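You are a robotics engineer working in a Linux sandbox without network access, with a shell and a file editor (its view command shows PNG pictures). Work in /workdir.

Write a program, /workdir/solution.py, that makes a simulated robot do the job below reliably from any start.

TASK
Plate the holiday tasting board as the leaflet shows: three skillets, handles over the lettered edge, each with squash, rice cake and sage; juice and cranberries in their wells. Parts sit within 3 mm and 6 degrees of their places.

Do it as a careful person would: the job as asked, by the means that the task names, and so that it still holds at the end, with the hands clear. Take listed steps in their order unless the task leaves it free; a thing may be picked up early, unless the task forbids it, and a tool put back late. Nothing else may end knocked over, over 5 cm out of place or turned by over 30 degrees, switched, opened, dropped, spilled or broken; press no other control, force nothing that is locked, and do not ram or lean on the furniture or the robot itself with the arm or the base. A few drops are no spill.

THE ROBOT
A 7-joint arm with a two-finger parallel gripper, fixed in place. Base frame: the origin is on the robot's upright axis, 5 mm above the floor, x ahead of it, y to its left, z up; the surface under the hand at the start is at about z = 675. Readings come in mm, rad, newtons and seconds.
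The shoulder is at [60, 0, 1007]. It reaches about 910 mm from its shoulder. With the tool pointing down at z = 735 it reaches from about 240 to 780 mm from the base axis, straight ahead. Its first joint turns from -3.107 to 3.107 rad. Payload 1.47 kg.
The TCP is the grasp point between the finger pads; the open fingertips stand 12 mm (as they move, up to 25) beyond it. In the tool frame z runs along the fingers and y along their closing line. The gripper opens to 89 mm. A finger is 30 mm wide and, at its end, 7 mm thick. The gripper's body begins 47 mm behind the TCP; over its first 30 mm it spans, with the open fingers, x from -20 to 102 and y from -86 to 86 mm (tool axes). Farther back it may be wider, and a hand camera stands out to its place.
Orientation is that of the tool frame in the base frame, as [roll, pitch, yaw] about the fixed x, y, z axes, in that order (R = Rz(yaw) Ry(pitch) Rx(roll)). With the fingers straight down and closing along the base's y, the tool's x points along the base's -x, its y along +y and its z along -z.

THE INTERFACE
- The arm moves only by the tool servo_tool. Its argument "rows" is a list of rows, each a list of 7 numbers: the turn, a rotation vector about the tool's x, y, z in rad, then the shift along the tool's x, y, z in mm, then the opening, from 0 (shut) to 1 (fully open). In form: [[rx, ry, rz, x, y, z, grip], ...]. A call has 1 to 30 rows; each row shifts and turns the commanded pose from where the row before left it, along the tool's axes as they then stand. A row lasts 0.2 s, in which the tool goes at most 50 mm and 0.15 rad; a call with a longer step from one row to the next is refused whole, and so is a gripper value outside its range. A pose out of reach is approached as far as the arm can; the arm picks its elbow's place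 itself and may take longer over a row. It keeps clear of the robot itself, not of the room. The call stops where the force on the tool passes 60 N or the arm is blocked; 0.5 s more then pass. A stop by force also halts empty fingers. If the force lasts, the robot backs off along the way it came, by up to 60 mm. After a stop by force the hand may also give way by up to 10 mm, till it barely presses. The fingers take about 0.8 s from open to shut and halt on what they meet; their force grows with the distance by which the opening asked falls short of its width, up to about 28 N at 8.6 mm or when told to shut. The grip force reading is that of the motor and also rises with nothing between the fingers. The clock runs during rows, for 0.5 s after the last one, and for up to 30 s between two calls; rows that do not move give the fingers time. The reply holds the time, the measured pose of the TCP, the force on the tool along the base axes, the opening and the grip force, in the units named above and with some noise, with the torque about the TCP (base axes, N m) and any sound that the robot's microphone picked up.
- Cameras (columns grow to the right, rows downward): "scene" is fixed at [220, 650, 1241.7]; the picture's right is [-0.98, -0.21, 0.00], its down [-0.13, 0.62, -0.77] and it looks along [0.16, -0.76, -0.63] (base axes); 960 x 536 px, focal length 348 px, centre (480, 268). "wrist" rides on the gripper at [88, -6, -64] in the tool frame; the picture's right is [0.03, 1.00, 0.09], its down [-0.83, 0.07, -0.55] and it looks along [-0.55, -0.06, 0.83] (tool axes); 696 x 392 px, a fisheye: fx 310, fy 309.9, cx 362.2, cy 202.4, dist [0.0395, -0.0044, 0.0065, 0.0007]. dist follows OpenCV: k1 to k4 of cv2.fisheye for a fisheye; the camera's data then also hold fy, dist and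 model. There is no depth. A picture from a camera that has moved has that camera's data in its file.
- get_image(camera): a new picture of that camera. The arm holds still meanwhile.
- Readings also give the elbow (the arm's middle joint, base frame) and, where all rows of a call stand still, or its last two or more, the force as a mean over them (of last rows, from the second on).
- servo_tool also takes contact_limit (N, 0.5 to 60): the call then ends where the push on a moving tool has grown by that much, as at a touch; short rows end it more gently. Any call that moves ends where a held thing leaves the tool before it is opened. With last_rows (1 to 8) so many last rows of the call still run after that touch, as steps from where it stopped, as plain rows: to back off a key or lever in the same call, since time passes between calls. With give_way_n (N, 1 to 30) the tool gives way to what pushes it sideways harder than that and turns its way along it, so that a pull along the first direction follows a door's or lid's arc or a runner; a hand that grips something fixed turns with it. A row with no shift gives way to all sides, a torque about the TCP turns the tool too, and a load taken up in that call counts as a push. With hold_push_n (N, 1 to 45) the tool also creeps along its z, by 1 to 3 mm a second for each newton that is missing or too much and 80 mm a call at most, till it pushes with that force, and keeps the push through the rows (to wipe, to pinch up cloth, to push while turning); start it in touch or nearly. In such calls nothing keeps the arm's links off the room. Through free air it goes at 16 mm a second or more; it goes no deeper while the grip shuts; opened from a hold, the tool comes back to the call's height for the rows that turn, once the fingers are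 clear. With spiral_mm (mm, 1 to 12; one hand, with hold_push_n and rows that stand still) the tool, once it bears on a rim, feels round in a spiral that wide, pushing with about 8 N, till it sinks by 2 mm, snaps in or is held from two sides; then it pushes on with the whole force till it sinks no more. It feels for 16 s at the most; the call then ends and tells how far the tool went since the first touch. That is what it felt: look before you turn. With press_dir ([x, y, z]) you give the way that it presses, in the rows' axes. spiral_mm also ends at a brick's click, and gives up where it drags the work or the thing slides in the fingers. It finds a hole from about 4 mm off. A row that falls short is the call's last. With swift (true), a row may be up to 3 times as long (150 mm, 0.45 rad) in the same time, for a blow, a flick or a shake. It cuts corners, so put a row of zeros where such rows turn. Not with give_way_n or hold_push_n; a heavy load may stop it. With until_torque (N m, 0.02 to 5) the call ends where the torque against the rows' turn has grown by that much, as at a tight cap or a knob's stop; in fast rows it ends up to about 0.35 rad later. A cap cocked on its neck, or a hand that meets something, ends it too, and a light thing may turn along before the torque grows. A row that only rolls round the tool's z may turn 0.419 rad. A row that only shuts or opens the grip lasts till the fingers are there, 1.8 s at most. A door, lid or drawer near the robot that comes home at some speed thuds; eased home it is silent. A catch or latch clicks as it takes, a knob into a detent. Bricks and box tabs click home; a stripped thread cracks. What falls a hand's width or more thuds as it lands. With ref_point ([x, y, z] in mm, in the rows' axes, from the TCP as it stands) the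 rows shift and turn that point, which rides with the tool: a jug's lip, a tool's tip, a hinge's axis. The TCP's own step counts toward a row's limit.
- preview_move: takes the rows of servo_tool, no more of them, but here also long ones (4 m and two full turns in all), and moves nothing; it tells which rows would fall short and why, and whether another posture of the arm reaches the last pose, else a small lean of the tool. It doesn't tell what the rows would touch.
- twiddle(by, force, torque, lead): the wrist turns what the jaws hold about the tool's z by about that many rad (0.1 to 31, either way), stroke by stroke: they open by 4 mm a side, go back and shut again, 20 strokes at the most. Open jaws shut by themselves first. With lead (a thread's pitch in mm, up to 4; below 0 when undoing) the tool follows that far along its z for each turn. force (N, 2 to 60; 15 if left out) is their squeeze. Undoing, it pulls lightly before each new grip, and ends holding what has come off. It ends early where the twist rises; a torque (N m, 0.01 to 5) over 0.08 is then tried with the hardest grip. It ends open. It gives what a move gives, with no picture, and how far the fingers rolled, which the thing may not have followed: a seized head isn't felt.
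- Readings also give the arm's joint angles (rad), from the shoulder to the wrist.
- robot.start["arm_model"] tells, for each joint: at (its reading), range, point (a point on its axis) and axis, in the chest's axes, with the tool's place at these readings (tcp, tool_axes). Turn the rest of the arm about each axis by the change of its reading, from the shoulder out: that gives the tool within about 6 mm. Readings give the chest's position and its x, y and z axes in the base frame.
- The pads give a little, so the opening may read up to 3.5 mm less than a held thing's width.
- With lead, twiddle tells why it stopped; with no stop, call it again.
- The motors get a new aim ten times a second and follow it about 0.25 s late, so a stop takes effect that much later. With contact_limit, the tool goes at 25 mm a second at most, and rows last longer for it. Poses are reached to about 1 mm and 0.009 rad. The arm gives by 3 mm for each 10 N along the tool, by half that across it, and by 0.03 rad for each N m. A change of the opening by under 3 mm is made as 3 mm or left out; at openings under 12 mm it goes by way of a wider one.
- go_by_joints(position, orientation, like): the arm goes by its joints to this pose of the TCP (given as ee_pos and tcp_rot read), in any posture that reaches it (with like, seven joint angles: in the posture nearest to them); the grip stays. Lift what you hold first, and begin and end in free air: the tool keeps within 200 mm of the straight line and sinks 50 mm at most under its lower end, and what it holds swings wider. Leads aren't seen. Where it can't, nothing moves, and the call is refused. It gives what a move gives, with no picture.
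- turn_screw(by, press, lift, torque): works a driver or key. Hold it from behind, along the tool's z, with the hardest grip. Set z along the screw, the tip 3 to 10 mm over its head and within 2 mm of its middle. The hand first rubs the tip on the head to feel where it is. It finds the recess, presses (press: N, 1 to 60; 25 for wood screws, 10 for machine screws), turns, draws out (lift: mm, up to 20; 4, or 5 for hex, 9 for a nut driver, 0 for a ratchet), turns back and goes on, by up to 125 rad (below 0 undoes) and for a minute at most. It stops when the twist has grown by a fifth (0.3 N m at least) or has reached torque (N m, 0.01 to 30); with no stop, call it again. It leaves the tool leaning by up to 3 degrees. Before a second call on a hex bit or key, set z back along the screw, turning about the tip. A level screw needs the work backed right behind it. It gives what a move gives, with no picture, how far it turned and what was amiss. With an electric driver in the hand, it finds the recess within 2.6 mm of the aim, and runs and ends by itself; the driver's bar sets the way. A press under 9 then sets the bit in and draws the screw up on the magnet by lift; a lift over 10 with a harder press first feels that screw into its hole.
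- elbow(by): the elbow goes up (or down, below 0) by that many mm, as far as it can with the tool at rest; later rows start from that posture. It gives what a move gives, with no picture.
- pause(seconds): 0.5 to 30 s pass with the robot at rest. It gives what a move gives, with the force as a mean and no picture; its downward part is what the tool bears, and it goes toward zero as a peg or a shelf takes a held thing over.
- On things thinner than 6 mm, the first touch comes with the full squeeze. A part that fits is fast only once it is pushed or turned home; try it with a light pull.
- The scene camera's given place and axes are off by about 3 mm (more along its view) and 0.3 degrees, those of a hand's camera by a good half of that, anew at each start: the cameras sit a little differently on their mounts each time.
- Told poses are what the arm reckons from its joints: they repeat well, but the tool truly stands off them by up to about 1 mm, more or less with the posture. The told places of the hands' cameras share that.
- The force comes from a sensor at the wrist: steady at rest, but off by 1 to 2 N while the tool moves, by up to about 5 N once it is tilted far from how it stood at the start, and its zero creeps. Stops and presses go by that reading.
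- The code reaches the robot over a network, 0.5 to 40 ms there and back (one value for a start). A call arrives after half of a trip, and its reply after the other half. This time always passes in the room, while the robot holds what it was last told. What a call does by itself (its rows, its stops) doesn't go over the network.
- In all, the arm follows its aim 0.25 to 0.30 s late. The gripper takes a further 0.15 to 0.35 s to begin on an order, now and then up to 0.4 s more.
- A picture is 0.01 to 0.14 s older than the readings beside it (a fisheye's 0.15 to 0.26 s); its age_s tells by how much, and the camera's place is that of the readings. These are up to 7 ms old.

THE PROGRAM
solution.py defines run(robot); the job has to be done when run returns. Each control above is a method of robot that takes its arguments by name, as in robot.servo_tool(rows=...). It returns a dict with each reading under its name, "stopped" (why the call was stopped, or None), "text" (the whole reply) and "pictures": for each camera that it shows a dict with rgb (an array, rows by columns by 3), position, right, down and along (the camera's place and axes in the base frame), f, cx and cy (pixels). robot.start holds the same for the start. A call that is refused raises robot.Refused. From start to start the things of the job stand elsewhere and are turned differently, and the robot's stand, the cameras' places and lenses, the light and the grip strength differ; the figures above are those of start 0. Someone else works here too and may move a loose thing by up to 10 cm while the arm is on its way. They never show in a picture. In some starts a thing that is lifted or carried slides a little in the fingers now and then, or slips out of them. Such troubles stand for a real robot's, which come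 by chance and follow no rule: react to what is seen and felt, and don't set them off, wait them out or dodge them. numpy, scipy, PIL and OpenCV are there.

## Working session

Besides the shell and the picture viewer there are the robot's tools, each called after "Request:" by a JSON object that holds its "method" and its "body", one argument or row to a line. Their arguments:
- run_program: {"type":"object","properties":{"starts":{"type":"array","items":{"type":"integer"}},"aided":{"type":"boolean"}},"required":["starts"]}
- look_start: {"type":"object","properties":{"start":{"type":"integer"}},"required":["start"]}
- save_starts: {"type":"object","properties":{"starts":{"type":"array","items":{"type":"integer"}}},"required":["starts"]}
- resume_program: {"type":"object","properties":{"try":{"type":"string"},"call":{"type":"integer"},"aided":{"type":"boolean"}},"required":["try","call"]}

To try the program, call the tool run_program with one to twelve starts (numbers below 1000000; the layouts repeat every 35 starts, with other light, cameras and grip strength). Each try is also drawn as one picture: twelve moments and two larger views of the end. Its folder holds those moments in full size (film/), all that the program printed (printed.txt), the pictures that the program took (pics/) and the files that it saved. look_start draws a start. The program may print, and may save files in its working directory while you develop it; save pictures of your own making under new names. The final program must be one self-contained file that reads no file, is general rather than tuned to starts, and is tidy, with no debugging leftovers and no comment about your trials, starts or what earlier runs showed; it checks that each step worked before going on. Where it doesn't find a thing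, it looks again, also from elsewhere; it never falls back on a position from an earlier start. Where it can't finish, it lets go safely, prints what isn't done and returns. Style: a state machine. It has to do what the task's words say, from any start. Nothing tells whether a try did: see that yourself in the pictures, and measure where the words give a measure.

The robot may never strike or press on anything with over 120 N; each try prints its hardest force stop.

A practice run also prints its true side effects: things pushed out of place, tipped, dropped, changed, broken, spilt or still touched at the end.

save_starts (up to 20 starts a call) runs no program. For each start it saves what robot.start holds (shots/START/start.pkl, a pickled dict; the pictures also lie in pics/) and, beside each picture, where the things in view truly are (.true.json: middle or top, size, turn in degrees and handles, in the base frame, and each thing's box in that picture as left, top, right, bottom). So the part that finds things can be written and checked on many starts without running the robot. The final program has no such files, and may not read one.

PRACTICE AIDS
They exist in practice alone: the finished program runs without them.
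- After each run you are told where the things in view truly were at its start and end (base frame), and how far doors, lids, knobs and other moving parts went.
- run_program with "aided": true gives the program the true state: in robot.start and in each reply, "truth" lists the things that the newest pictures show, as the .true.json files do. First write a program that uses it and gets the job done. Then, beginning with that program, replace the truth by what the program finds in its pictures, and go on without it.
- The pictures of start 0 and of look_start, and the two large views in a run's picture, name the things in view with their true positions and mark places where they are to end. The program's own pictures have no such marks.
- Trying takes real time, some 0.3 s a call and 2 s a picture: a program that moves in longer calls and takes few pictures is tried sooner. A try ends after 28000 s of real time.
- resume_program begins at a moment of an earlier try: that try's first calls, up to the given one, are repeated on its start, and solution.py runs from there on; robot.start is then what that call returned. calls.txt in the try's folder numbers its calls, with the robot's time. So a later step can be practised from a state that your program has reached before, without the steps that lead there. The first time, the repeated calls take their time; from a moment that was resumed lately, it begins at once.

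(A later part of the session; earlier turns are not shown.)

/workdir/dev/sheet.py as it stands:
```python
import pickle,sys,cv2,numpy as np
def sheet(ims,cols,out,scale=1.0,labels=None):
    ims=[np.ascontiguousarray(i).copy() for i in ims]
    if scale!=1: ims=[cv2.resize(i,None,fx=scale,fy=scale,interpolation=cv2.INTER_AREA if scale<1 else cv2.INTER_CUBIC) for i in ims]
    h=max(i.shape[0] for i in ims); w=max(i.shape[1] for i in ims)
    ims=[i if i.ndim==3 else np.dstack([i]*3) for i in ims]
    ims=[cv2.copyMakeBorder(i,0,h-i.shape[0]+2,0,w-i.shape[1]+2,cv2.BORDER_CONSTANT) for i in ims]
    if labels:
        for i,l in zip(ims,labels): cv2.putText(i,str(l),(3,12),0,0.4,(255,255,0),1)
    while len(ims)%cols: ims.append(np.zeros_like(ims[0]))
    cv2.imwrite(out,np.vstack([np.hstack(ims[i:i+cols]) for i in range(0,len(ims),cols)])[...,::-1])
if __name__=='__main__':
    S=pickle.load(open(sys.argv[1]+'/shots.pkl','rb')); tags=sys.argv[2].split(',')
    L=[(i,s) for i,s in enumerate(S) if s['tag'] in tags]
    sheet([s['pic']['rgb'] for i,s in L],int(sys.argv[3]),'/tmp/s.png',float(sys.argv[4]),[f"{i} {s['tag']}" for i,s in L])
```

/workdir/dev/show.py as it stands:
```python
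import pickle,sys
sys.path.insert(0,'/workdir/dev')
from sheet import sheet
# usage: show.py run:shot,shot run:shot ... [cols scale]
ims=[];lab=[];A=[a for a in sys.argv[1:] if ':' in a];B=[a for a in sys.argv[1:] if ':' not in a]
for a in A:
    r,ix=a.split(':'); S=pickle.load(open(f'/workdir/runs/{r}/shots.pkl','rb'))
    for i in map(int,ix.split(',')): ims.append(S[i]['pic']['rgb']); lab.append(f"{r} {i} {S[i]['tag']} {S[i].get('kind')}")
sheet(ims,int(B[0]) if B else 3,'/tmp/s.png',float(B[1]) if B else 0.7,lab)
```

Request:
{"method": "run_program", "body": {
  "starts": [54,55,59,70,72,73,74,75],
  "aided": true
}}

```text
start 54: the program ran to its end; ended at 1772 s after 1203 calls; force stops 0; side effects: none; picture: runs/029_start54/film.png
truly, at the start (base frame, mm): tasting board middle [447.0, 36.0, 737.0], turned -94.0 degrees; mini skillet middle [248.0, -327.0, 737.0], turned 152.0 degrees; small juice bottle middle [254.0, -64.0, 769.0], turned 88.0 degrees; squash slice middle [297.0, 297.0, 738.0], turned -28.0 degrees; rice cake middle [299.0, 367.0, 740.0], turned -173.0 degrees; sage tip middle [322.0, 445.0, 740.0], turned -50.0 degrees; mini skillet middle [657.0, -491.0, 737.0], turned 52.0 degrees; small juice bottle middle [480.0, -246.0, 769.0], turned 33.0 degrees; squash slice middle [405.0, 289.0, 738.0], turned 86.0 degrees; rice cake middle [426.0, 387.0, 740.0], turned 82.0 degrees; sage tip middle [418.0, 446.0, 740.0], turned -42.0 degrees; mini skillet middle [609.0, -294.0, 737.0], turned 93.0 degrees; small juice bottle middle [517.0, -410.0, 769.0], turned 129.0 degrees; squash slice middle [521.0, 284.0, 738.0], turned 3.0 degrees; rice cake middle [499.0, 359.0, 740.0], turned 139.0 degrees; sage tip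 middle [515.0, 446.0, 740.0], turned -34.0 degrees
truly, at the end (base frame, mm): tasting board middle [447.0, 36.0, 737.0], turned -94.0 degrees; mini skillet middle [399.0, 151.0, 751.0], turned -94.0 degrees; small juice bottle middle [512.0, 99.0, 783.0], turned 85.0 degrees; squash slice middle [425.0, 149.0, 752.0], turned -47.0 degrees; rice cake middle [297.0, 368.0, 740.0], turned -172.0 degrees; sage tip middle [321.0, 446.0, 740.0], turned -50.0 degrees; mini skillet middle [385.0, -71.0, 751.0], turned -93.0 degrees; small juice bottle middle [516.0, 166.0, 783.0], turned 47.0 degrees; squash slice middle [410.0, 291.0, 738.0], turned 132.0 degrees; rice cake middle [425.0, 388.0, 740.0], turned 82.0 degrees; sage tip middle [417.0, 446.0, 740.0], turned -42.0 degrees; mini skillet middle [393.0, 39.0, 751.0], turned -93.0 degrees; small juice bottle middle [508.0, 32.0, 783.0], turned 140.0 degrees; squash slice middle [522.0, 284.0, 738.0], turned 50.0 degrees; rice cake middle [498.0, 360.0, 740.0], turned 139.0 degrees; sage tip middle [514.0, 447.0, 740.0], turned -34.0 degrees
GRASP: the skillet is not under the fingers
GRASP: the fingers did not get hold of the squash
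GRASP: the fingers did not get hold of the squash
GRASP: the fingers did not get hold of the squash
GRASP: the fingers did not get hold of the squash
GRASP: the fingers did not get hold of the squash
GRASP: the fingers did not get hold of the squash
GRASP: the fingers did not get hold of the squash
SET_DOWN: something is in the way of the squash
SET_DOWN: something is in the way of the squash
SET_DOWN: something is in the way of the squash
SET_DOWN: something is in the way of the squash
SET_DOWN: something is in the way of the squash
SET_DOWN: something is in the way of the squash
SET_DOWN: something is in the way of the squash
SET_DOWN: something is in the way of the squash
SET_DOWN: something is in the way of the squash
SET_DOWN: something is in the way of the squash
SET_DOWN: something is in the way of the squash
SET_DOWN: something is in the way of the squash
SET_DOWN: something is in the way of the squash
SET_DOWN: something is in the way of the squash
SET_DOWN: something is in the way of the squash
SET_DOWN: something is in the way of the squash
Not done: squash 1, squash 2, squash 3, rice cake 1, rice cake 2, rice cake 3, sage 1, sage 2, sage 3

start 55: the program ran to its end; ended at 1990 s after 1513 calls; force stops 0; side effects: none; picture: runs/029_start55/film.png
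truly, at the start (base frame, mm): tasting board middle [468.0, -54.0, 705.0], turned -152.0 degrees; mini skillet middle [310.0, -364.0, 705.0], turned -27.0 degrees; small juice bottle middle [332.0, -520.0, 737.0], turned 111.0 degrees; squash slice middle [365.0, 169.0, 706.0], turned 53.0 degrees; rice cake middle [352.0, 253.0, 708.0], turned 162.0 degrees; sage tip middle [372.0, 304.0, 707.0], turned -56.0 degrees; mini skillet middle [482.0, -305.0, 705.0], turned -25.0 degrees; small juice bottle middle [397.0, -509.0, 737.0], turned 176.0 degrees; squash slice middle [429.0, 179.0, 706.0], turned 123.0 degrees; rice cake middle [426.0, 245.0, 708.0], turned 30.0 degrees; sage tip middle [446.0, 296.0, 707.0], turned -48.0 degrees; mini skillet middle [601.0, -370.0, 705.0], turned 1.0 degrees; small juice bottle middle [431.0, -418.0, 737.0], turned 121.0 degrees; squash slice middle [516.0, 177.0, 706.0], turned 19.0 degrees; rice cake middle [490.0, 230.0, 708.0], turned 138.0 degrees; sage tip middle [519.0, 289.0, 707.0], turned -40.0 degrees
truly, at the end (base frame, mm): tasting board middle [468.0, -54.0, 705.0], turned -152.0 degrees; mini skillet middle [363.0, -56.0, 719.0], turned -152.0 degrees; small juice bottle middle [594.0, -45.0, 751.0], turned 94.0 degrees; squash slice middle [457.0, -31.0, 720.0], turned 5.0 degrees; rice cake middle [456.0, -30.0, 738.0], turned 126.0 degrees; sage tip middle [515.0, 177.0, 707.0], turned -55.0 degrees; mini skillet middle [533.0, 34.0, 719.0], turned -155.0 degrees; small juice bottle middle [493.0, -100.0, 751.0], turned 173.0 degrees; squash slice middle [542.0, 14.0, 720.0], turned 119.0 degrees; rice cake middle [542.0, 15.0, 738.0], turned 26.0 degrees; sage tip middle [517.0, 232.0, 707.0],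 turned -47.0 degrees; mini skillet middle [447.0, -12.0, 719.0], turned -153.0 degrees; small juice bottle middle [544.0, -73.0, 751.0], turned 117.0 degrees; squash slice middle [373.0, -75.0, 720.0], turned 6.0 degrees; rice cake middle [493.0, 95.0, 713.0], turned -96.0 degrees; sage tip middle [440.0, 174.0, 707.0], turned -40.0 degrees
GRASP: the squash is not under the fingers
GRASP: the fingers did not get hold of the rice cake
GRASP: the fingers did not get hold of the rice cake
GRASP: the fingers did not get hold of the rice cake
GRASP: the rice cake is not under the fingers
GRASP: the fingers did not get hold of the rice cake
GRASP: the fingers met something on their way to the rice cake
CARRY: the board is not where it was
Not done: rice cake 3, sage 1, sage 2, sage 3

start 59: the program ran to its end; ended at 1018 s after 733 calls; force stops 0; side effects: none; picture: runs/029_start59/film.png
truly, at the start (base frame, mm): tasting board middle [426.0, -76.0, 842.0], turned 168.0 degrees; mini skillet middle [296.0, -465.0, 842.0], turned -177.0 degrees; small juice bottle middle [596.0, -537.0, 879.0], turned 12.0 degrees; squash slice middle [431.0, 135.0, 843.0], turned -106.0 degrees; rice cake middle [408.0, 201.0, 845.0], turned 98.0 degrees; sage tip middle [405.0, 294.0, 844.0], turned -46.0 degrees; mini skillet middle [449.0, -346.0, 842.0], turned 14.0 degrees; small juice bottle middle [587.0, -391.0, 879.0], turned -120.0 degrees; squash slice middle [508.0, 133.0, 843.0], turned -155.0 degrees; rice cake middle [488.0, 219.0, 845.0], turned 10.0 degrees; sage tip middle [497.0, 301.0, 844.0], turned -38.0 degrees; mini skillet middle [802.0, -374.0, 842.0], turned 85.0 degrees; small juice bottle middle [587.0, -323.0, 879.0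], turned -32.0 degrees; squash slice middle [603.0, 122.0, 843.0], turned 89.0 degrees; rice cake middle [608.0, 232.0, 845.0], turned -140.0 degrees; sage tip middle [589.0, 307.0, 844.0], turned -30.0 degrees
truly, at the end (base frame, mm): tasting board middle [426.0, -76.0, 842.0], turned 168.0 degrees; mini skillet middle [326.0, 3.0, 858.0], turned 165.0 degrees; small juice bottle middle [414.0, -138.0, 895.0], turned -11.0 degrees; squash slice middle [545.0, -69.0, 859.0], turned -118.0 degrees; rice cake middle [546.0, -70.0, 880.0], turned 86.0 degrees; sage tip middle [546.0, -69.0, 902.0], turned -12.0 degrees; mini skillet middle [439.0, -22.0, 858.0], turned 168.0 degrees; small juice bottle middle [548.0, -167.0, 895.0], turned -135.0 degrees; squash slice middle [434.0, -45.0, 859.0], turned -153.0 degrees; rice cake middle [434.0, -46.0, 880.0], turned -3.0 degrees; sage tip middle [435.0, -46.0, 902.0], turned -12.0 degrees; mini skillet middle [551.0, -45.0, 858.0], turned 168.0 degrees; small juice bottle middle [481.0, -153.0, 895.0], turned -29.0 degrees; squash slice middle [321.0, -21.0, 859.0], turned 92.0 degrees; rice cake middle [321.0, -21.0, 880.0], turned -153.0 degrees; sage tip middle [322.0, -21.0, 902.0], turned -12.0 degrees
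GRASP: the skillet does not stay level when held by its handle
CARRY: the board is not where it was
The board is plated.

start 70: the program ran to its end; ended at 1507 s after 1196 calls; force stops 0; side effects: none; picture: runs/029_start70/film.png
truly, at the start (base frame, mm): tasting board middle [550.0, 43.0, 686.0], turned 4.0 degrees; mini skillet middle [447.0, -200.0, 686.0], turned -4.0 degrees; small juice bottle middle [490.0, -288.0, 718.0], turned 100.0 degrees; squash slice middle [431.0, 231.0, 686.0], turned 158.0 degrees; rice cake middle [444.0, 293.0, 688.0], turned -74.0 degrees; sage tip middle [429.0, 372.0, 688.0], turned -42.0 degrees; mini skillet middle [581.0, -206.0, 686.0], turned 2.0 degrees; small juice bottle middle [492.0, -362.0, 718.0], turned -1.0 degrees; squash slice middle [532.0, 252.0, 686.0], turned 39.0 degrees; rice cake middle [500.0, 307.0, 688.0], turned -29.0 degrees; sage tip middle [514.0, 384.0, 688.0], turned -34.0 degrees; mini skillet middle [733.0, -203.0, 686.0], turned -84.0 degrees; small juice bottle middle [766.0, -280.0, 718.0], turned -121.0 degrees; squash slice middle [637.0, 236.0, 686.0], turned 77.0 degrees; rice cake middle [586.0, 335.0, 688.0], turned -52.0 degrees; sage tip middle [599.0, 396.0, 688.0], turned -26.0 degrees
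truly, at the end (base frame, mm): tasting board middle [513.0, -3.0, 686.0], turned 4.0 degrees; mini skillet middle [415.0, -60.0, 700.0], turned 4.0 degrees; small juice bottle middle [549.0, -202.0, 690.0], turned 157.0 degrees; squash slice middle [514.0, -30.0, 701.0], turned 162.0 degrees; rice cake middle [414.0, -38.0, 719.0], turned -84.0 degrees; sage tip middle [414.0, -37.0, 738.0], turned 4.0 degrees; mini skillet middle [516.0, -54.0, 700.0], turned 5.0 degrees; small juice bottle middle [449.0, 48.0, 732.0], turned -43.0 degrees; squash slice middle [617.0, -23.0, 701.0], turned 25.0 degrees; rice cake middle [515.0, -31.0, 719.0], turned -41.0 degrees; sage tip middle [515.0, -30.0, 738.0], turned 4.0 degrees; mini skillet middle [618.0, -45.0, 700.0], turned 4.0 degrees; small juice bottle middle [510.0, 52.0, 732.0], turned -114.0 degrees; squash slice middle [413.0, -37.0, 701.0], turned 81.0 degrees; rice cake middle [586.0, 335.0, 688.0], turned -52.0 degrees; sage tip middle [599.0, 396.0, 688.0], turned -26.0 degrees
CARRY: the board is not where it was
GRASP: the fingers did not get hold of the squash
GRASP: the fingers did not get hold of the squash
GRASP: the fingers did not get hold of the squash
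GRASP: the fingers did not get hold of the squash
GRASP: the fingers met something on their way to the squash
GRASP: the fingers did not get hold of the squash
GRASP: the fingers did not get hold of the squash
GRASP: the juice bottle is not under the fingers
GRASP: the fingers did not get hold of the juice bottle
GRASP: the fingers did not get hold of the juice bottle
GRASP: the juice bottle is not under the fingers
GRASP: the fingers did not get hold of the juice bottle
Not done: squash 3, rice cake 3, sage 3, juice bottle 3

start 72: the program ran to its end; ended at 1349 s after 1016 calls; force stops 0; side effects: none; picture: runs/029_start72/film.png
truly, at the start (base frame, mm): tasting board middle [582.0, -128.0, 713.0], turned 175.0 degrees; mini skillet middle [410.0, -370.0, 713.0], turned -48.0 degrees; small juice bottle middle [505.0, -652.0, 744.0], turned -18.0 degrees; squash slice middle [495.0, 95.0, 713.0], turned -79.0 degrees; rice cake middle [527.0, 182.0, 715.0], turned -161.0 degrees; sage tip middle [555.0, 260.0, 715.0], turned -68.0 degrees; mini skillet middle [540.0, -413.0, 713.0], turned -23.0 degrees; small juice bottle middle [526.0, -549.0, 744.0], turned 152.0 degrees; squash slice middle [580.0, 79.0, 713.0], turned 42.0 degrees; rice cake middle [619.0, 141.0, 715.0], turned -14.0 degrees; sage tip middle [637.0, 234.0, 715.0], turned -60.0 degrees; mini skillet middle [665.0, -401.0, 713.0], turned 172.0 degrees; small juice bottle middle [411.0, -554.0, 744.0], turned 28.0 degrees; squash slice middle [651.0, 67.0, 713.0], turned 9.0 degrees; rice cake middle [696.0, 112.0, 715.0], turned -175.0 degrees; sage tip middle [718.0, 207.0, 715.0], turned -52.0 degrees
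truly, at the end (base frame, mm): tasting board middle [582.0, -128.0, 713.0], turned 175.0 degrees; mini skillet middle [696.0, -84.0, 726.0], turned 175.0 degrees; small juice bottle middle [643.0, -195.0, 758.0], turned -4.0 degrees; squash slice middle [694.0, -110.0, 727.0], turned -84.0 degrees; rice cake middle [584.0, -98.0, 745.0], turned -169.0 degrees; sage tip middle [695.0, -109.0, 764.0], turned -6.0 degrees; mini skillet middle [587.0, -75.0, 726.0], turned 174.0 degrees; small juice bottle middle [577.0, -188.0, 758.0], turned 163.0 degrees; squash slice middle [584.0, -98.0, 727.0], turned 21.0 degrees; rice cake middle [694.0, -109.0, 745.0], turned -19.0 degrees; sage tip middle [585.0, -98.0, 764.0], turned -5.0 degrees; mini skillet middle [477.0, -65.0, 726.0], turned 175.0 degrees; small juice bottle middle [708.0, -201.0, 758.0], turned 30.0 degrees; squash slice middle [474.0, -88.0, 727.0], turned 2.0 degrees; rice cake middle [476.0, -90.0, 745.0], turned -136.0 degrees; sage tip middle [475.0, -88.0, 764.0], turned -5.0 degrees
GRASP: the skillet does not stay level when held by its handle
CARRY: the board is not where it was
GRASP: the fingers did not get hold of the rice cake
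CARRY: the board is not where it was
The board is plated.

start 73: the program ran to its end; ended at 1047 s after 763 calls; force stops 0; side effects: none; picture: runs/029_start73/film.png
truly, at the start (base frame, mm): tasting board middle [487.0, -75.0, 676.0], turned 9.0 degrees; mini skillet middle [330.0, -379.0, 676.0], turned 29.0 degrees; small juice bottle middle [415.0, -481.0, 705.0], turned 105.0 degrees; squash slice middle [500.0, 205.0, 677.0], turned -180.0 degrees; rice cake middle [515.0, 276.0, 679.0], turned -117.0 degrees; sage tip middle [539.0, 365.0, 678.0], turned -67.0 degrees; mini skillet middle [452.0, -328.0, 676.0], turned -1.0 degrees; small juice bottle middle [727.0, -447.0, 705.0], turned -40.0 degrees; squash slice middle [574.0, 192.0, 677.0], turned 166.0 degrees; rice cake middle [598.0, 248.0, 679.0], turned -69.0 degrees; sage tip middle [612.0, 342.0, 678.0], turned -59.0 degrees; mini skillet middle [581.0, -335.0, 676.0], turned 1.0 degrees; small juice bottle middle [507.0, -420.0, 705.0], turned 5.0 degrees; squash slice middle [634.0, 180.0, 677.0], turned 141.0 degrees; rice cake middle [652.0, 255.0, 679.0], turned -74.0 degrees; sage tip middle [685.0, 320.0, 678.0], turned -51.0 degrees
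truly, at the end (base frame, mm): tasting board middle [487.0, -75.0, 676.0], turned 9.0 degrees; mini skillet middle [599.0, -108.0, 689.0], turned 10.0 degrees; small juice bottle middle [478.0, -18.0, 718.0], turned 114.0 degrees; squash slice middle [388.0, -120.0, 690.0], turned 174.0 degrees; rice cake middle [388.0, -120.0, 706.0], turned -123.0 degrees; sage tip middle [389.0, -120.0, 724.0], turned 10.0 degrees; mini skillet middle [392.0, -142.0, 689.0], turned 10.0 degrees; small juice bottle middle [353.0, -39.0, 718.0], turned -28.0 degrees; squash slice middle [595.0, -85.0, 690.0], turned 176.0 degrees; rice cake middle [492.0, -103.0, 706.0], turned -74.0 degrees; sage tip middle [595.0, -86.0, 724.0], turned 9.0 degrees; mini skillet middle [495.0, -126.0, 689.0], turned 9.0 degrees; small juice bottle middle [415.0, -28.0, 718.0], turned 17.0 degrees; squash slice middle [491.0, -104.0, 690.0], turned 136.0 degrees; rice cake middle [596.0, -86.0, 706.0], turned -79.0 degrees; sage tip middle [492.0, -103.0, 724.0], turned 9.0 degrees
GRASP: the skillet does not stay level when held by its handle
The board is plated.

start 74: the program ran to its end; ended at 1043 s after 789 calls; force stops 0; side effects: none; picture: runs/029_start74/film.png
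truly, at the start (base frame, mm): tasting board middle [514.0, 73.0, 744.0], turned -81.0 degrees; mini skillet middle [403.0, -259.0, 744.0], turned -140.0 degrees; small juice bottle middle [549.0, -331.0, 775.0], turned 49.0 degrees; squash slice middle [384.0, 339.0, 745.0], turned 152.0 degrees; rice cake middle [378.0, 419.0, 747.0], turned 11.0 degrees; sage tip middle [371.0, 482.0, 746.0], turned -53.0 degrees; mini skillet middle [542.0, -165.0, 744.0], turned -2.0 degrees; small juice bottle middle [506.0, -411.0, 775.0], turned -86.0 degrees; squash slice middle [457.0, 346.0, 745.0], turned 75.0 degrees; rice cake middle [456.0, 423.0, 747.0], turned -6.0 degrees; sage tip middle [455.0, 477.0, 746.0], turned -45.0 degrees; mini skillet middle [665.0, -195.0, 744.0], turned 152.0 degrees; small juice bottle middle [827.0, -190.0, 775.0], turned -93.0 degrees; squash slice middle [537.0, 321.0, 745.0], turned 119.0 degrees; rice cake middle [527.0, 408.0, 747.0], turned 177.0 degrees; sage tip middle [540.0, 472.0, 746.0], turned -37.0 degrees
truly, at the end (base frame, mm): tasting board middle [514.0, 73.0, 744.0], turned -81.0 degrees; mini skillet middle [449.0, 164.0, 757.0], turned -81.0 degrees; small juice bottle middle [567.0, 81.0, 788.0], turned 55.0 degrees; squash slice middle [470.0, 168.0, 758.0], turned 146.0 degrees; rice cake middle [470.0, 168.0, 775.0], turned 5.0 degrees; sage tip middle [471.0, 168.0, 794.0], turned -81.0 degrees; mini skillet middle [464.0, 66.0, 757.0], turned -82.0 degrees; small juice bottle middle [558.0, 140.0, 788.0], turned -73.0 degrees; squash slice middle [503.0, -31.0, 758.0], turned -29.0 degrees; rice cake middle [486.0, 69.0, 775.0], turned -12.0 degrees; sage tip middle [487.0, 68.0, 794.0], turned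 -81.0 degrees; mini skillet middle [481.0, -35.0, 757.0], turned -81.0 degrees; small juice bottle middle [549.0, 202.0, 788.0], turned -55.0 degrees; squash slice middle [487.0, 68.0, 758.0], turned 113.0 degrees; rice cake middle [502.0, -31.0, 775.0], turned 172.0 degrees; sage tip middle [501.0, -31.0, 794.0], turned -81.0 degrees
SET_DOWN: something is in the way of the squash
CARRY: the squash did not get there: None
The board is plated.

start 75: the program ran to its end; ended at 1162 s after 928 calls; force stops 0; side effects: none; picture: runs/029_start75/film.png
truly, at the start (base frame, mm): tasting board middle [531.0, -6.0, 811.0], turned 84.0 degrees; mini skillet middle [280.0, -263.0, 811.0], turned -6.0 degrees; small juice bottle middle [309.0, -60.0, 846.0], turned -72.0 degrees; squash slice middle [465.0, 341.0, 811.0], turned -42.0 degrees; rice cake middle [485.0, 415.0, 813.0], turned -124.0 degrees; sage tip middle [537.0, 495.0, 813.0], turned -72.0 degrees; mini skillet middle [391.0, -296.0, 811.0], turned -23.0 degrees; small juice bottle middle [428.0, -427.0, 846.0], turned -27.0 degrees; squash slice middle [546.0, 305.0, 811.0], turned 43.0 degrees; rice cake middle [565.0, 389.0, 813.0], turned -144.0 degrees; sage tip middle [618.0, 463.0, 813.0], turned -64.0 degrees; mini skillet middle [519.0, -307.0, 811.0], turned -10.0 degrees; small juice bottle middle [394.0, -536.0, 846.0], turned 167.0 degrees; squash slice middle [621.0, 257.0, 811.0], turned 68.0 degrees; rice cake middle [660.0, 330.0, 813.0], turned -57.0 degrees; sage tip middle [700.0, 431.0, 813.0], turned -56.0 degrees
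truly, at the end (base frame, mm): tasting board middle [531.0, -6.0, 811.0], turned 84.0 degrees; mini skillet middle [576.0, -127.0, 826.0], turned 84.0 degrees; small juice bottle middle [455.0, -137.0, 861.0], turned -79.0 degrees; squash slice middle [551.0, -123.0, 827.0], turned -48.0 degrees; rice cake middle [574.0, 218.0, 816.0], turned -117.0 degrees; sage tip middle [551.0, -124.0, 868.0], turned -96.0 degrees; mini skillet middle [587.0, -12.0, 826.0], turned 84.0 degrees; small juice bottle middle [468.0, 0.0, 861.0], turned -18.0 degrees; squash slice middle [563.0, -9.0, 827.0], turned 36.0 degrees; rice cake middle [624.0, 192.0, 821.0], turned 172.0 degrees; sage tip middle [618.0, 463.0, 813.0], turned -64.0 degrees; mini skillet middle [600.0, 102.0, 826.0], turned 84.0 degrees; small juice bottle middle [462.0, -67.0, 861.0], turned 175.0 degrees; squash slice middle [576.0, 105.0, 827.0], turned 59.0 degrees; rice cake middle [550.0, -124.0, 847.0], turned -63.0 degrees; sage tip middle [700.0, 431.0, 813.0], turned -56.0 degrees
GRASP: the squash is not under the fingers
GRASP: the rice cake is not under the fingers
GRASP: the fingers did not get hold of the rice cake
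GRASP: the rice cake is not under the fingers
GRASP: the fingers did not get hold of the rice cake
GRASP: the fingers did not get hold of the rice cake
GRASP: the fingers did not get hold of the rice cake
GRASP: the rice cake is not under the fingers
GRASP: the fingers did not get hold of the rice cake
GRASP: the rice cake is not under the fingers
GRASP: the fingers did not get hold of the rice cake
GRASP: the fingers did not get hold of the rice cake
GRASP: the fingers did not get hold of the rice cake
GRASP: the fingers did not get hold of the rice cake
GRASP: the fingers did not get hold of the rice cake
Not done: rice cake 2, rice cake 3, sage 2, sage 3
```

```bash
cd /workdir; grep -H "LOCATED" runs/029*/log.txt | sed -e 's/runs.029_start//' -e 's/.log.txt://' -e 's/ *LOCATED//' | cut -c1-110
```

```text
54 skillet [ 239.1 -346.3  725.7] tilt 0 true [-0.   0.7  0.1] 0 board False
54 skillet [ 597.3 -277.2  725.7] tilt 0 true [0.2 0.2 0.1] 0 board False
54 skillet [ 610.5 -367.8  725.7] tilt 0 true [ 0.2 -0.5  0.1] 0 board False
54 squash [425.2 149.5 748. ] tilt 0 true [-0.2 -0.5 -4.1] 0 board True
54 fallen bottle [ 506.  -196.1  725.7] tilt 0 true [-1.  -3.9  0.4] 92 board False
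55 skillet [ 424.1 -276.2  706.8] tilt 19 true [ 1.7 -1.4 -0.8] 23 board False
55 squash [397.3 154.4 706.8] tilt 21 true [ 0.7 -0.3 -0.3] 23 board False
55 squash [467.4  35.4 715.5] tilt 0 true [0.6 0.6 0.5] 0 board True
55 rice cake [484.5 129.9 701.9] tilt 13 true [ 0.8 -0.1  0.3] 14 board False
55 rice cake [439.7 179.2 701.6] tilt 29 true [-0.8 -0.5 -2.4] 0 board False
55 rice cake [540.2   5.4 753.2] tilt 11 true [  3.2   7.3 -25. ] 0 board True
55 rice cake [455.3 -19.7 727.7] tilt 0 true [-0.3 -1.3  0.3] 0 board True
55 sage [488.6 210.4 696.8] tilt 0 true [-0.6 -0.4  0.2] 0 board False
55 sage [445.  296.9 696.8] tilt 0 true [0.  0.1 0.2] 0 board False
55 juice bottle [ 495.8 -230.8  693.4] tilt 0 true [ 0.2 -0.2  0.4] 0 board False
55 juice bottle [ 400.6 -508.6  697.2] tilt 0 true [-3.6 -0.4 -3.4] 0 board False
55 fallen bottle [ 424.9 -440.7  693.4] tilt 0 true [ 2.1  0.7 -1.2] 91 board False
59 sage [516.3 130.5 833.3] tilt 0 true [-0.3  0.5 -0.9] 0 board False
59 juice bottle [ 567.8 -297.2  829.5] tilt 0 true [ 0.2  1.2 -0.4] 0 board False
59 fallen bottle [ 632.7 -332.4  833.5] tilt 0 true [ 4.3  3.4 -5.9] 91 board False
59 juice bottle [ 507.1 -221.6  829.5] tilt 0 true [-1.1  0.6 -0.4] 0 board False
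59 juice bottle [ 570.  -344.9  829.5] tilt 0 true [-1.   0.9 -0.4] 0 board False
70 skillet [ 750.2 -198.7  674.3] tilt 0 true [ 0.4 -1.7  0.5] 0 board False
70 squash [429.7 231.9 677.6] tilt 0 true [ 1.3 -0.9  0.2] 0 board False
70 squash [516.9 154.1 677.6] tilt 0 true [ 2.1 -1.1 -2.8] 0 board False
70 squash [516.9 -29.4 702.4] tilt 33 true [ 1.4  0.4 -8.3] 0 board True
70 juice bottle [ 482.  -364.   700.8] tilt 0 true [ 10.    2.  -26.7] 0 board False
70 juice bottle [ 707.7 -143.8  674.3] tilt 0 true [ 0.3 -1.2 -0.1] 0 board False
70 fallen bottle [ 465.1 -295.6  674.3] tilt 0 true [-0.1  0.6 -1.3] 91 board False
70 fallen bottle [ 547.9 -202.1  674.3] tilt 0 true [ 1.1  0.1 -1.3] 91 board False
70 juice bottle [528.   10.8 783.5] tilt 0 true [-18.   41.2 -95.3] 0 board True
72 skillet [ 424.7 -358.8  701. ] tilt 0 true [1.3 0.1 1.4] 0 board False
72 squash [624.7  37.9 710.5] tilt 0 true [ 1.3  1.1 -0.2] 10 board False
72 rice cake [573.3 132.5 704.2] tilt 0 true [2.7 1.5 1.2] 0 board False
72 rice cake [648.4  64.6 704.2] tilt 0 true [1.6 1.4 1.2] 0 board False
72 sage [594.3 213.3 704.2] tilt 0 true [0.7 0.7 1.2] 0 board False
72 sage [659.5 174.7 704.2] tilt 0 true [1.5 0.3 1.2] 0 board False
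72 sage [701.8 -65.6 734.3] tilt 0 true [2.2 0.6 2.1] 4 board True
72 fallen bottle [ 496.8 -412.4  701. ] tilt 0 true [-0.8 -2.6  1.9] 92 board False
72 juice bottle [ 540.7 -503.4  701. ] tilt 0 true [ 2.3 -0.6  1.6] 0 board False
72 juice bottle [ 590.6 -500.3  701. ] tilt 0 true [1.4 0.3 1.6] 0 board False
73 skillet [ 433.7 -223.2  664.9] tilt 0 true [ 0.5 -0.5  0.7] 0 board False
73 skillet [ 521.2 -233.3  664.9] tilt 0 true [ 0.7 -0.4  0.7] 0 board False
73 skillet [ 319.4 -360.9  664.9] tilt 0 true [ 1.  -0.3  0.7] 0 board False
73 sage [613.2 283.8 668.1] tilt 0 true [-0.2  0.2  0.5] 0 board False
73 juice bottle [ 510.7 -268.4  664.9] tilt 0 true [ 1.3  0.4 -0.5] 0 board False
73 fallen bottle [ 731.5 -339.9  664.9] tilt 0 true [1.5 1.9 1.3] 92 board False
74 squash [533.7 407.1 751.4] tilt 0 true [  3.3 -86.1 -14.2] 0 board False
74 squash [441.4 107.2 762.5] tilt 17 true [ 0.   0.6 -0.9] 18 board True
74 squash [460.  263.4 736.7] tilt 0 true [ 0.  -0.4 -3.4] 0 board False
74 sage [483.9 415.1 736.7] tilt 0 true [ 0.1 -0.1 -0.4] 0 board False
74 sage [562.5 380.9 736.7] tilt 0 true [-0.5  0.1 -0.4] 0 board False
74 fallen bottle [675.2 -15.  733.4] tilt 0 true [-1.2  0.  -0.7] 91 board False
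75 skillet [ 528.4 -271.   798.2] tilt 0 true [ 1.  -0.8  0.6] 0 board False
75 squash [591.2 265.8 805. ] tilt 0 true [-0.2  0.2 -2.8] 0 board False
75 rice cake [558.5  -7.5 826.3] tilt 0 true [ 15.5 225.5 -21.4] 18 board True
75 rice cake [560.7   4.  845.2] tilt 0 true [ 63.3 188.  -35.3] 90 board True
```

```bash
cd /workdir; f(){ grep -v -E "CHOOSE|measure_board" | sed -e 's/stopped in row \([0-9]*\): the force on the tool changed by as much as was aske\?/r\1/' | cut -c1-130; }; grep -n "GRASP.*squash" runs/029_start54/log.txt | head -1;  sed -n '/LOOK.*squash/,$p' runs/029_start54/log.txt | f | head -75
```

```text
151:GRASP call 277 shot 61 squash
LOOK call 273 shot 60 squash
    go_by_joints [ 0.9 -0.2  0.   2.3  0.   0.9 -0. ]
    seen [297.  296.8 729.1] true [-0.   0.2  0.9]  tilt 0 r 380 cost 2.62 [-0.1  0.   0. ] [0.1 0.  0. ] 0
GRASP call 277 shot 61 squash
    there 1.00 [-0.8 -0.5  0. ]
    grip 51.36 52.80 3.20
    width 52.46 52.80 ask 51.36 N 3.70
CARRY call 285 shot 62 squash
    DROP at 11 of 7 [424.2 149.2 802.7]
  !! Setback('the squash did not get there: the held thing left the tool')
SEARCH call 291 shot 62 squash
    find_stray ('squash', array([424.3, 149.4, 747.7]), 0)
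LOCATE call 298 shot 64 squash
    find_stray ('squash', array([426.3, 149.4, 747.7]), 0)
    LOCATED squash [425.2 149.5 748. ] tilt 0 true [-0.2 -0.5 -4.1] 0 board True
LOOK call 307 shot 67 squash
    seen [424.9 148.6 748. ] true [ 0.1  0.4 -4. ]  tilt 0 r 394 cost 3.29 [0.1 0.  0. ] [-0.4  0.   0. ] None
GRASP call 310 shot 68 squash
    there 0.97 [1.7 0.8 0. ]
  !! Setback('the fingers did not get hold of the squash')
LOOK call 335 shot 69 squash
    seen [424.8 148.8 748. ] true [ 0.2  0.2 -4. ]  tilt 0 r 394 cost 3.37 [-0.6  0.   0. ] [-0.8  0.   0. ] None
GRASP call 339 shot 70 squash
    there 0.97 [ 1.7 -0.5  0. ]
  !! Setback('the fingers did not get hold of the squash')
LOOK call 364 shot 71 squash
    seen [424.8 148.9 748. ] true [ 0.2  0.1 -4. ]  tilt 0 r 394 cost 3.37 [-1.2  0.   0. ] [-1.4  0.   0. ] None
GRASP call 368 shot 72 squash
    there 0.98 [ 1.  -1.3  0. ]
  !! Setback('the fingers did not get hold of the squash')
LOOK call 393 shot 73 squash
    seen [425.7 149.2 748. ] true [-0.7 -0.2 -4. ]  tilt 0 r 395 cost 3.54 [2.5 0.  0. ] [1.7 0.  0. ] None
GRASP call 397 shot 74 squash
    there 1.00 [-2.4  0.5  0. ]
  !! Setback('the fingers did not get hold of the squash')
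LOOK call 422 shot 75 squash
    seen [425.6 149.3 748. ] true [-0.6 -0.3 -4. ]  tilt 0 r 395 cost 4.31 [2. 0. 0.] [1.2 0.  0. ] None
GRASP call 426 shot 76 squash
    there 1.00 [-1.3  1.2  0. ]
  !! Setback('the fingers did not get hold of the squash')
LOOK call 451 shot 77 squash
    seen [425.7 148.9 748. ] true [-0.7  0.1 -4. ]  tilt 0 r 395 cost 4.66 [1.2 0.  0. ] [0.7 0.  0. ] None
GRASP call 455 shot 78 squash
    there 1.00 [0.  2.1 0. ]
  !! Setback('the fingers did not get hold of the squash')
LOOK call 480 shot 79 squash
    seen [424.7 149.3 748. ] true [ 0.3 -0.3 -4. ]  tilt 0 r 394 cost 4.11 [-2.2  0.1  0. ] [-2.5  0.1  0. ] None
GRASP call 484 shot 80 squash
    there 0.98 [-0.5 -0.8  0. ]
  !! Setback('the fingers did not get hold of the squash')
LOOK call 509 shot 81 squash
    seen [405.  288.6 729.1] true [-0.   0.4  0.9]  tilt 0 r 450 cost 6.44 [-0.7  0.   0. ] [-0.5  0.   0. ] 0
GRASP call 513 shot 82 squash
    there 1.00 [-1.4 -0.3  0. ]
    grip 51.36 52.40 3.60
    width 52.46 52.40 ask 51.36 N 3.40
CARRY call 521 shot 83 squash
    inhand [0.  0.1 1.1]  tilt 0 52.40 3.80
SET_DOWN call 523 shot 84 squash
    stop 525 r3 [424.8 148.8 790.4] [0.6 0.6 1. ]
    lower [ 0.2 -0.5 12.1] 3.80
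  !! Setback('something is in the way of the squash')
SET_ASIDE call 526 shot 84 squash
CARRY call 526 shot 84 squash
    inhand [-0.5  0.2  1.3]  tilt 0 52.40 3.80
SET_DOWN call 527 shot 84 squash
    stop 529 r20 [410.3 290.7 760.9] [0.8 0.2 0.7]
    lower [ 0.3 -0.4 -2.5] 3.20
FIND_BOARD call 531 shot 84 squash
LOOK call 541 shot 87 squash
    go_by_joints [ 0.6 -0.2 -0.   2.3 -0.   0.9  0. ]
    seen [521.2 283.6 729.1] true [-0.2  0.4  0.9]  tilt 0 r 541 cost 6.50 [-0.8  0.   0. ] [-0.7  0.   0. ] 0
GRASP call 545 shot 88 squash
    there 1.00 [-0.7 -0.1  0. ]
    grip 51.36 52.80 3.80
```

```bash
cd /workdir; f(){ grep -v -E "CHOOSE|measure_board|  grip |left the tool" | sed -e 's/stopped in row \([0-9]*\): the force on the tool changed by as much as was aske\?/r\1/' -e 's/array//' | cut -c1-125; }; sed -n '/LOOK.*juice/,$p' runs/029_start70/log.txt | f | head -90 | tail -84; grep -n "^LOCATE" runs/029_start{54,55,70,74,75}/log.txt | grep -E "squash|rice" | sed -e 's/runs.029_start//' | awk '{print $1,$5,$6}' | tr '\n' ';'
```

```text
    DROP at 7 of 11 [ 514.  -218.5  801.9]
SEARCH call 885 shot 185 juice bottle
    find_stray ('juice bottle', ([ 491.4, -352.1,  696.3]), 0)
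LOCATE call 892 shot 187 juice bottle
    find_stray ('juice bottle', ([ 483.4, -364.1,  699.3]), 0)
    LOCATED juice bottle [ 482.  -364.   700.8] tilt 0 true [ 10.    2.  -26.7] 0 board False
LOOK call 901 shot 190 juice bottle
    seen [ 491.5 -360.7  700.8] true [  0.5  -1.3 -25.8]  tilt 0 r 562 cost 0.08 [0.7 0.  0. ] [-0.  0.  0.] 0
GRASP call 904 shot 191 juice bottle
    there 0.05 [-0.4 -1.8  0. ]
  !! Setback('the juice bottle is not under the fingers')
LOOK call 909 shot 192 juice bottle
    seen [ 765.5 -278.6  674.3] true [ 0.5 -1.4  0.7]  tilt 0 r 757 cost 1.98 [0.1 0.3 0. ] [-0.3  0.3  0. ] 0
GRASP call 913 shot 193 juice bottle
    there 0.95 [ 0.2 -0.3  0. ]
    width 19.18 19.20 ask 6.18 N 27.70
CARRY call 921 shot 194 juice bottle
    DROP at 7 of 14 [ 690.3 -122.5  819.9]
SEARCH call 927 shot 194 juice bottle
    find_stray ('juice bottle', ([ 707. , -142.7,  675.3]), 0)
LOCATE call 934 shot 196 juice bottle
    find_stray ('juice bottle', ([ 707. , -144.7,  675.3]), 0)
    LOCATED juice bottle [ 707.7 -143.8  674.3] tilt 0 true [ 0.3 -1.2 -0.1] 0 board False
LOOK call 943 shot 199 juice bottle
    seen [ 707.6 -143.3  674.3] true [ 0.4 -1.7  0.7]  tilt 0 r 663 cost 0.04 [0.2 0.  0. ] [-0.  0.  0.] 0
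GRASP call 946 shot 200 juice bottle
    there 1.00 [ 0.7 -0.7  0. ]
    width 19.18 19.20 ask 6.18 N 28.20
CARRY call 954 shot 201 juice bottle
    inhand [ 0.9 -0.6  0. ]  tilt 0 19.20 27.40
SET_DOWN call 956 shot 202 juice bottle
    stop 958 r10 [509.4  52.9 787.7] [ 0.5 -0.7  0.8]
    lower [ 0.4 -0.1  0.3] 28.20
CHECK call 960 shot 202 juice bottle
    RESULT juice bottle True 0.47 0.00 [ 0.5 -0.1  0. ] true [ 1.6 -1.1  0.5]  tilt 0
LOOK call 964 shot 203 juice bottle
    seen [ 492.7 -360.1  700.8] true [ -0.7  -1.9 -25.8]  tilt 0 r 563 cost 0.09 [0.2 0.  0. ] [-0.6  0.   0. ] 1
GRASP call 967 shot 204 juice bottle
  !! Setback('the fingers did not get hold of the juice bottle')
LOOK call 991 shot 204 juice bottle
    seen [ 492.7 -359.8  700.8] true [ -0.7  -2.2 -25.8]  tilt 0 r 563 cost 0.09 [0.7 0.  0. ] [-0.1  0.   0. ] 1
GRASP call 995 shot 205 juice bottle
  !! Setback('the fingers did not get hold of the juice bottle')
LOOK call 1019 shot 205 juice bottle
    seen [ 491.5 -360.5  674.3] true [ 0.5 -1.5  0.7]  tilt 0 r 562 cost 6.65 [1.2 0.  0. ] [0.2 0.  0. ] 1
GRASP call 1023 shot 206 juice bottle
    there 1.00 [ 0.1 -0.7  0. ]
    width 19.18 19.20 ask 6.18 N 27.70
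CARRY call 1031 shot 207 juice bottle
    DROP at 2 of 14 [ 497.2 -341.   902. ]
SEARCH call 1037 shot 207 juice bottle
    find_stray ('fallen bottle', ([ 465.3, -293.4,  675.3]), 112)
LOCATE call 1044 shot 209 fallen bottle
    find_stray ('fallen bottle', ([ 465.3, -295.4,  678.3]), 112)
    LOCATED fallen bottle [ 465.1 -295.6  674.3] tilt 0 true [-0.1  0.6 -1.3] 91 board False
LOOK call 1053 shot 212 fallen bottle
    seen [ 466.5 -298.1  674.3] true [-1.5  3.1 -5.3] -91 tilt 91 r 503 cost 0.58 [ 2.6 -0.3  0. ] [1.3 1.2 0. ] None
GRASP call 1056 shot 213 fallen bottle
    there 0.77 [1.  0.3 0. ]
    width 31.30 31.40 ask 18.30 N 28.40
CARRY call 1064 shot 214 fallen bottle
    inhand [ -8.9 -11.6 -42.2] 122 tilt 2 30.70 26.90
SET_DOWN call 1065 shot 214 fallen bottle
    stop 1067 r12 [ 504.5 -192.2  718.2] [ 0.9 -0.2  0.6]
    stop 1069 r5 [ 504.1 -191.9  717.9] [ 0.6 -0.4  0.6]
    lower [ 0.3 -0.4 -2.1] 27.70
LOOK call 1071 shot 214 juice bottle
    seen [ 513.6 -177.   674.3] true [ 0.4 -1.   0.7]  tilt 0 r 487 cost 0.05 [0.1 0.  0. ] [-0.3  0.   0. ] 1
GRASP call 1075 shot 215 juice bottle
    there 1.00 [-0.1 -0.4  0. ]
    width 19.18 19.20 ask 6.18 N 27.90
CARRY call 1083 shot 216 juice bottle
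    inhand [ 1.5 -0.7  0.5]  tilt 0 19.20 28.40
SET_DOWN call 1085 shot 217 juice bottle
    stop 1087 r10 [448.   48.8 788.6] [ 0.5 -1.   0.7]
    lower [ 0.5  0.1 -0.2] 28.60
CHECK call 1089 shot 217 juice bottle
    RESULT juice bottle True 1.42 0.00 [ 1.3 -0.5  0. ] true [ 1.6 -0.7  0.5]  tilt 0
LOOK call 1093 shot 218 juice bottle
SEARCH call 1096 shot 219 juice bottle
    find_stray ('fallen bottle', ([ 548.7, -201.8,  682.3]), 68)
LOCATE call 1102 shot 221 fallen bottle
    find_stray ('fallen bottle', ([ 546.7, -201.8,  678.3]), 66)
    LOCATED fallen bottle [ 547.9 -202.1  674.3] tilt 0 true [ 1.1  0.1 -1.3] 91 board False
54/log.txt:160:LOCATE 64 squash;55/log.txt:147:LOCATE 60 squash;55/log.txt:199:LOCATE 76 squash;55/log.txt:256:LOCATE 93 rice;55/log.txt:301:LOCATE 106 rice;55/log.txt:328:LOCATE 115 rice;55/log.txt:364:LOCATE 130 rice;70/log.txt:162:LOCATE 106 squash;70/log.txt:200:LOCATE 139 squash;70/log.txt:215:LOCATE 146 squash;74/log.txt:128:LOCATE 51 squash;74/log.txt:175:LOCATE 66 squash;74/log.txt:202:LOCATE 75 squash;75/log.txt:172:LOCATE 69 squash;75/log.txt:203:LOCATE 80 rice;75/log.txt:259:LOCATE 100 rice;
```

```bash
cd /workdir/dev; python show.py 029_start55:106,107,115,116 029_start70:146,147 029_start74:49,50 029_start75:78,79,98,99 4 0.55
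```

```text
(no output)
```

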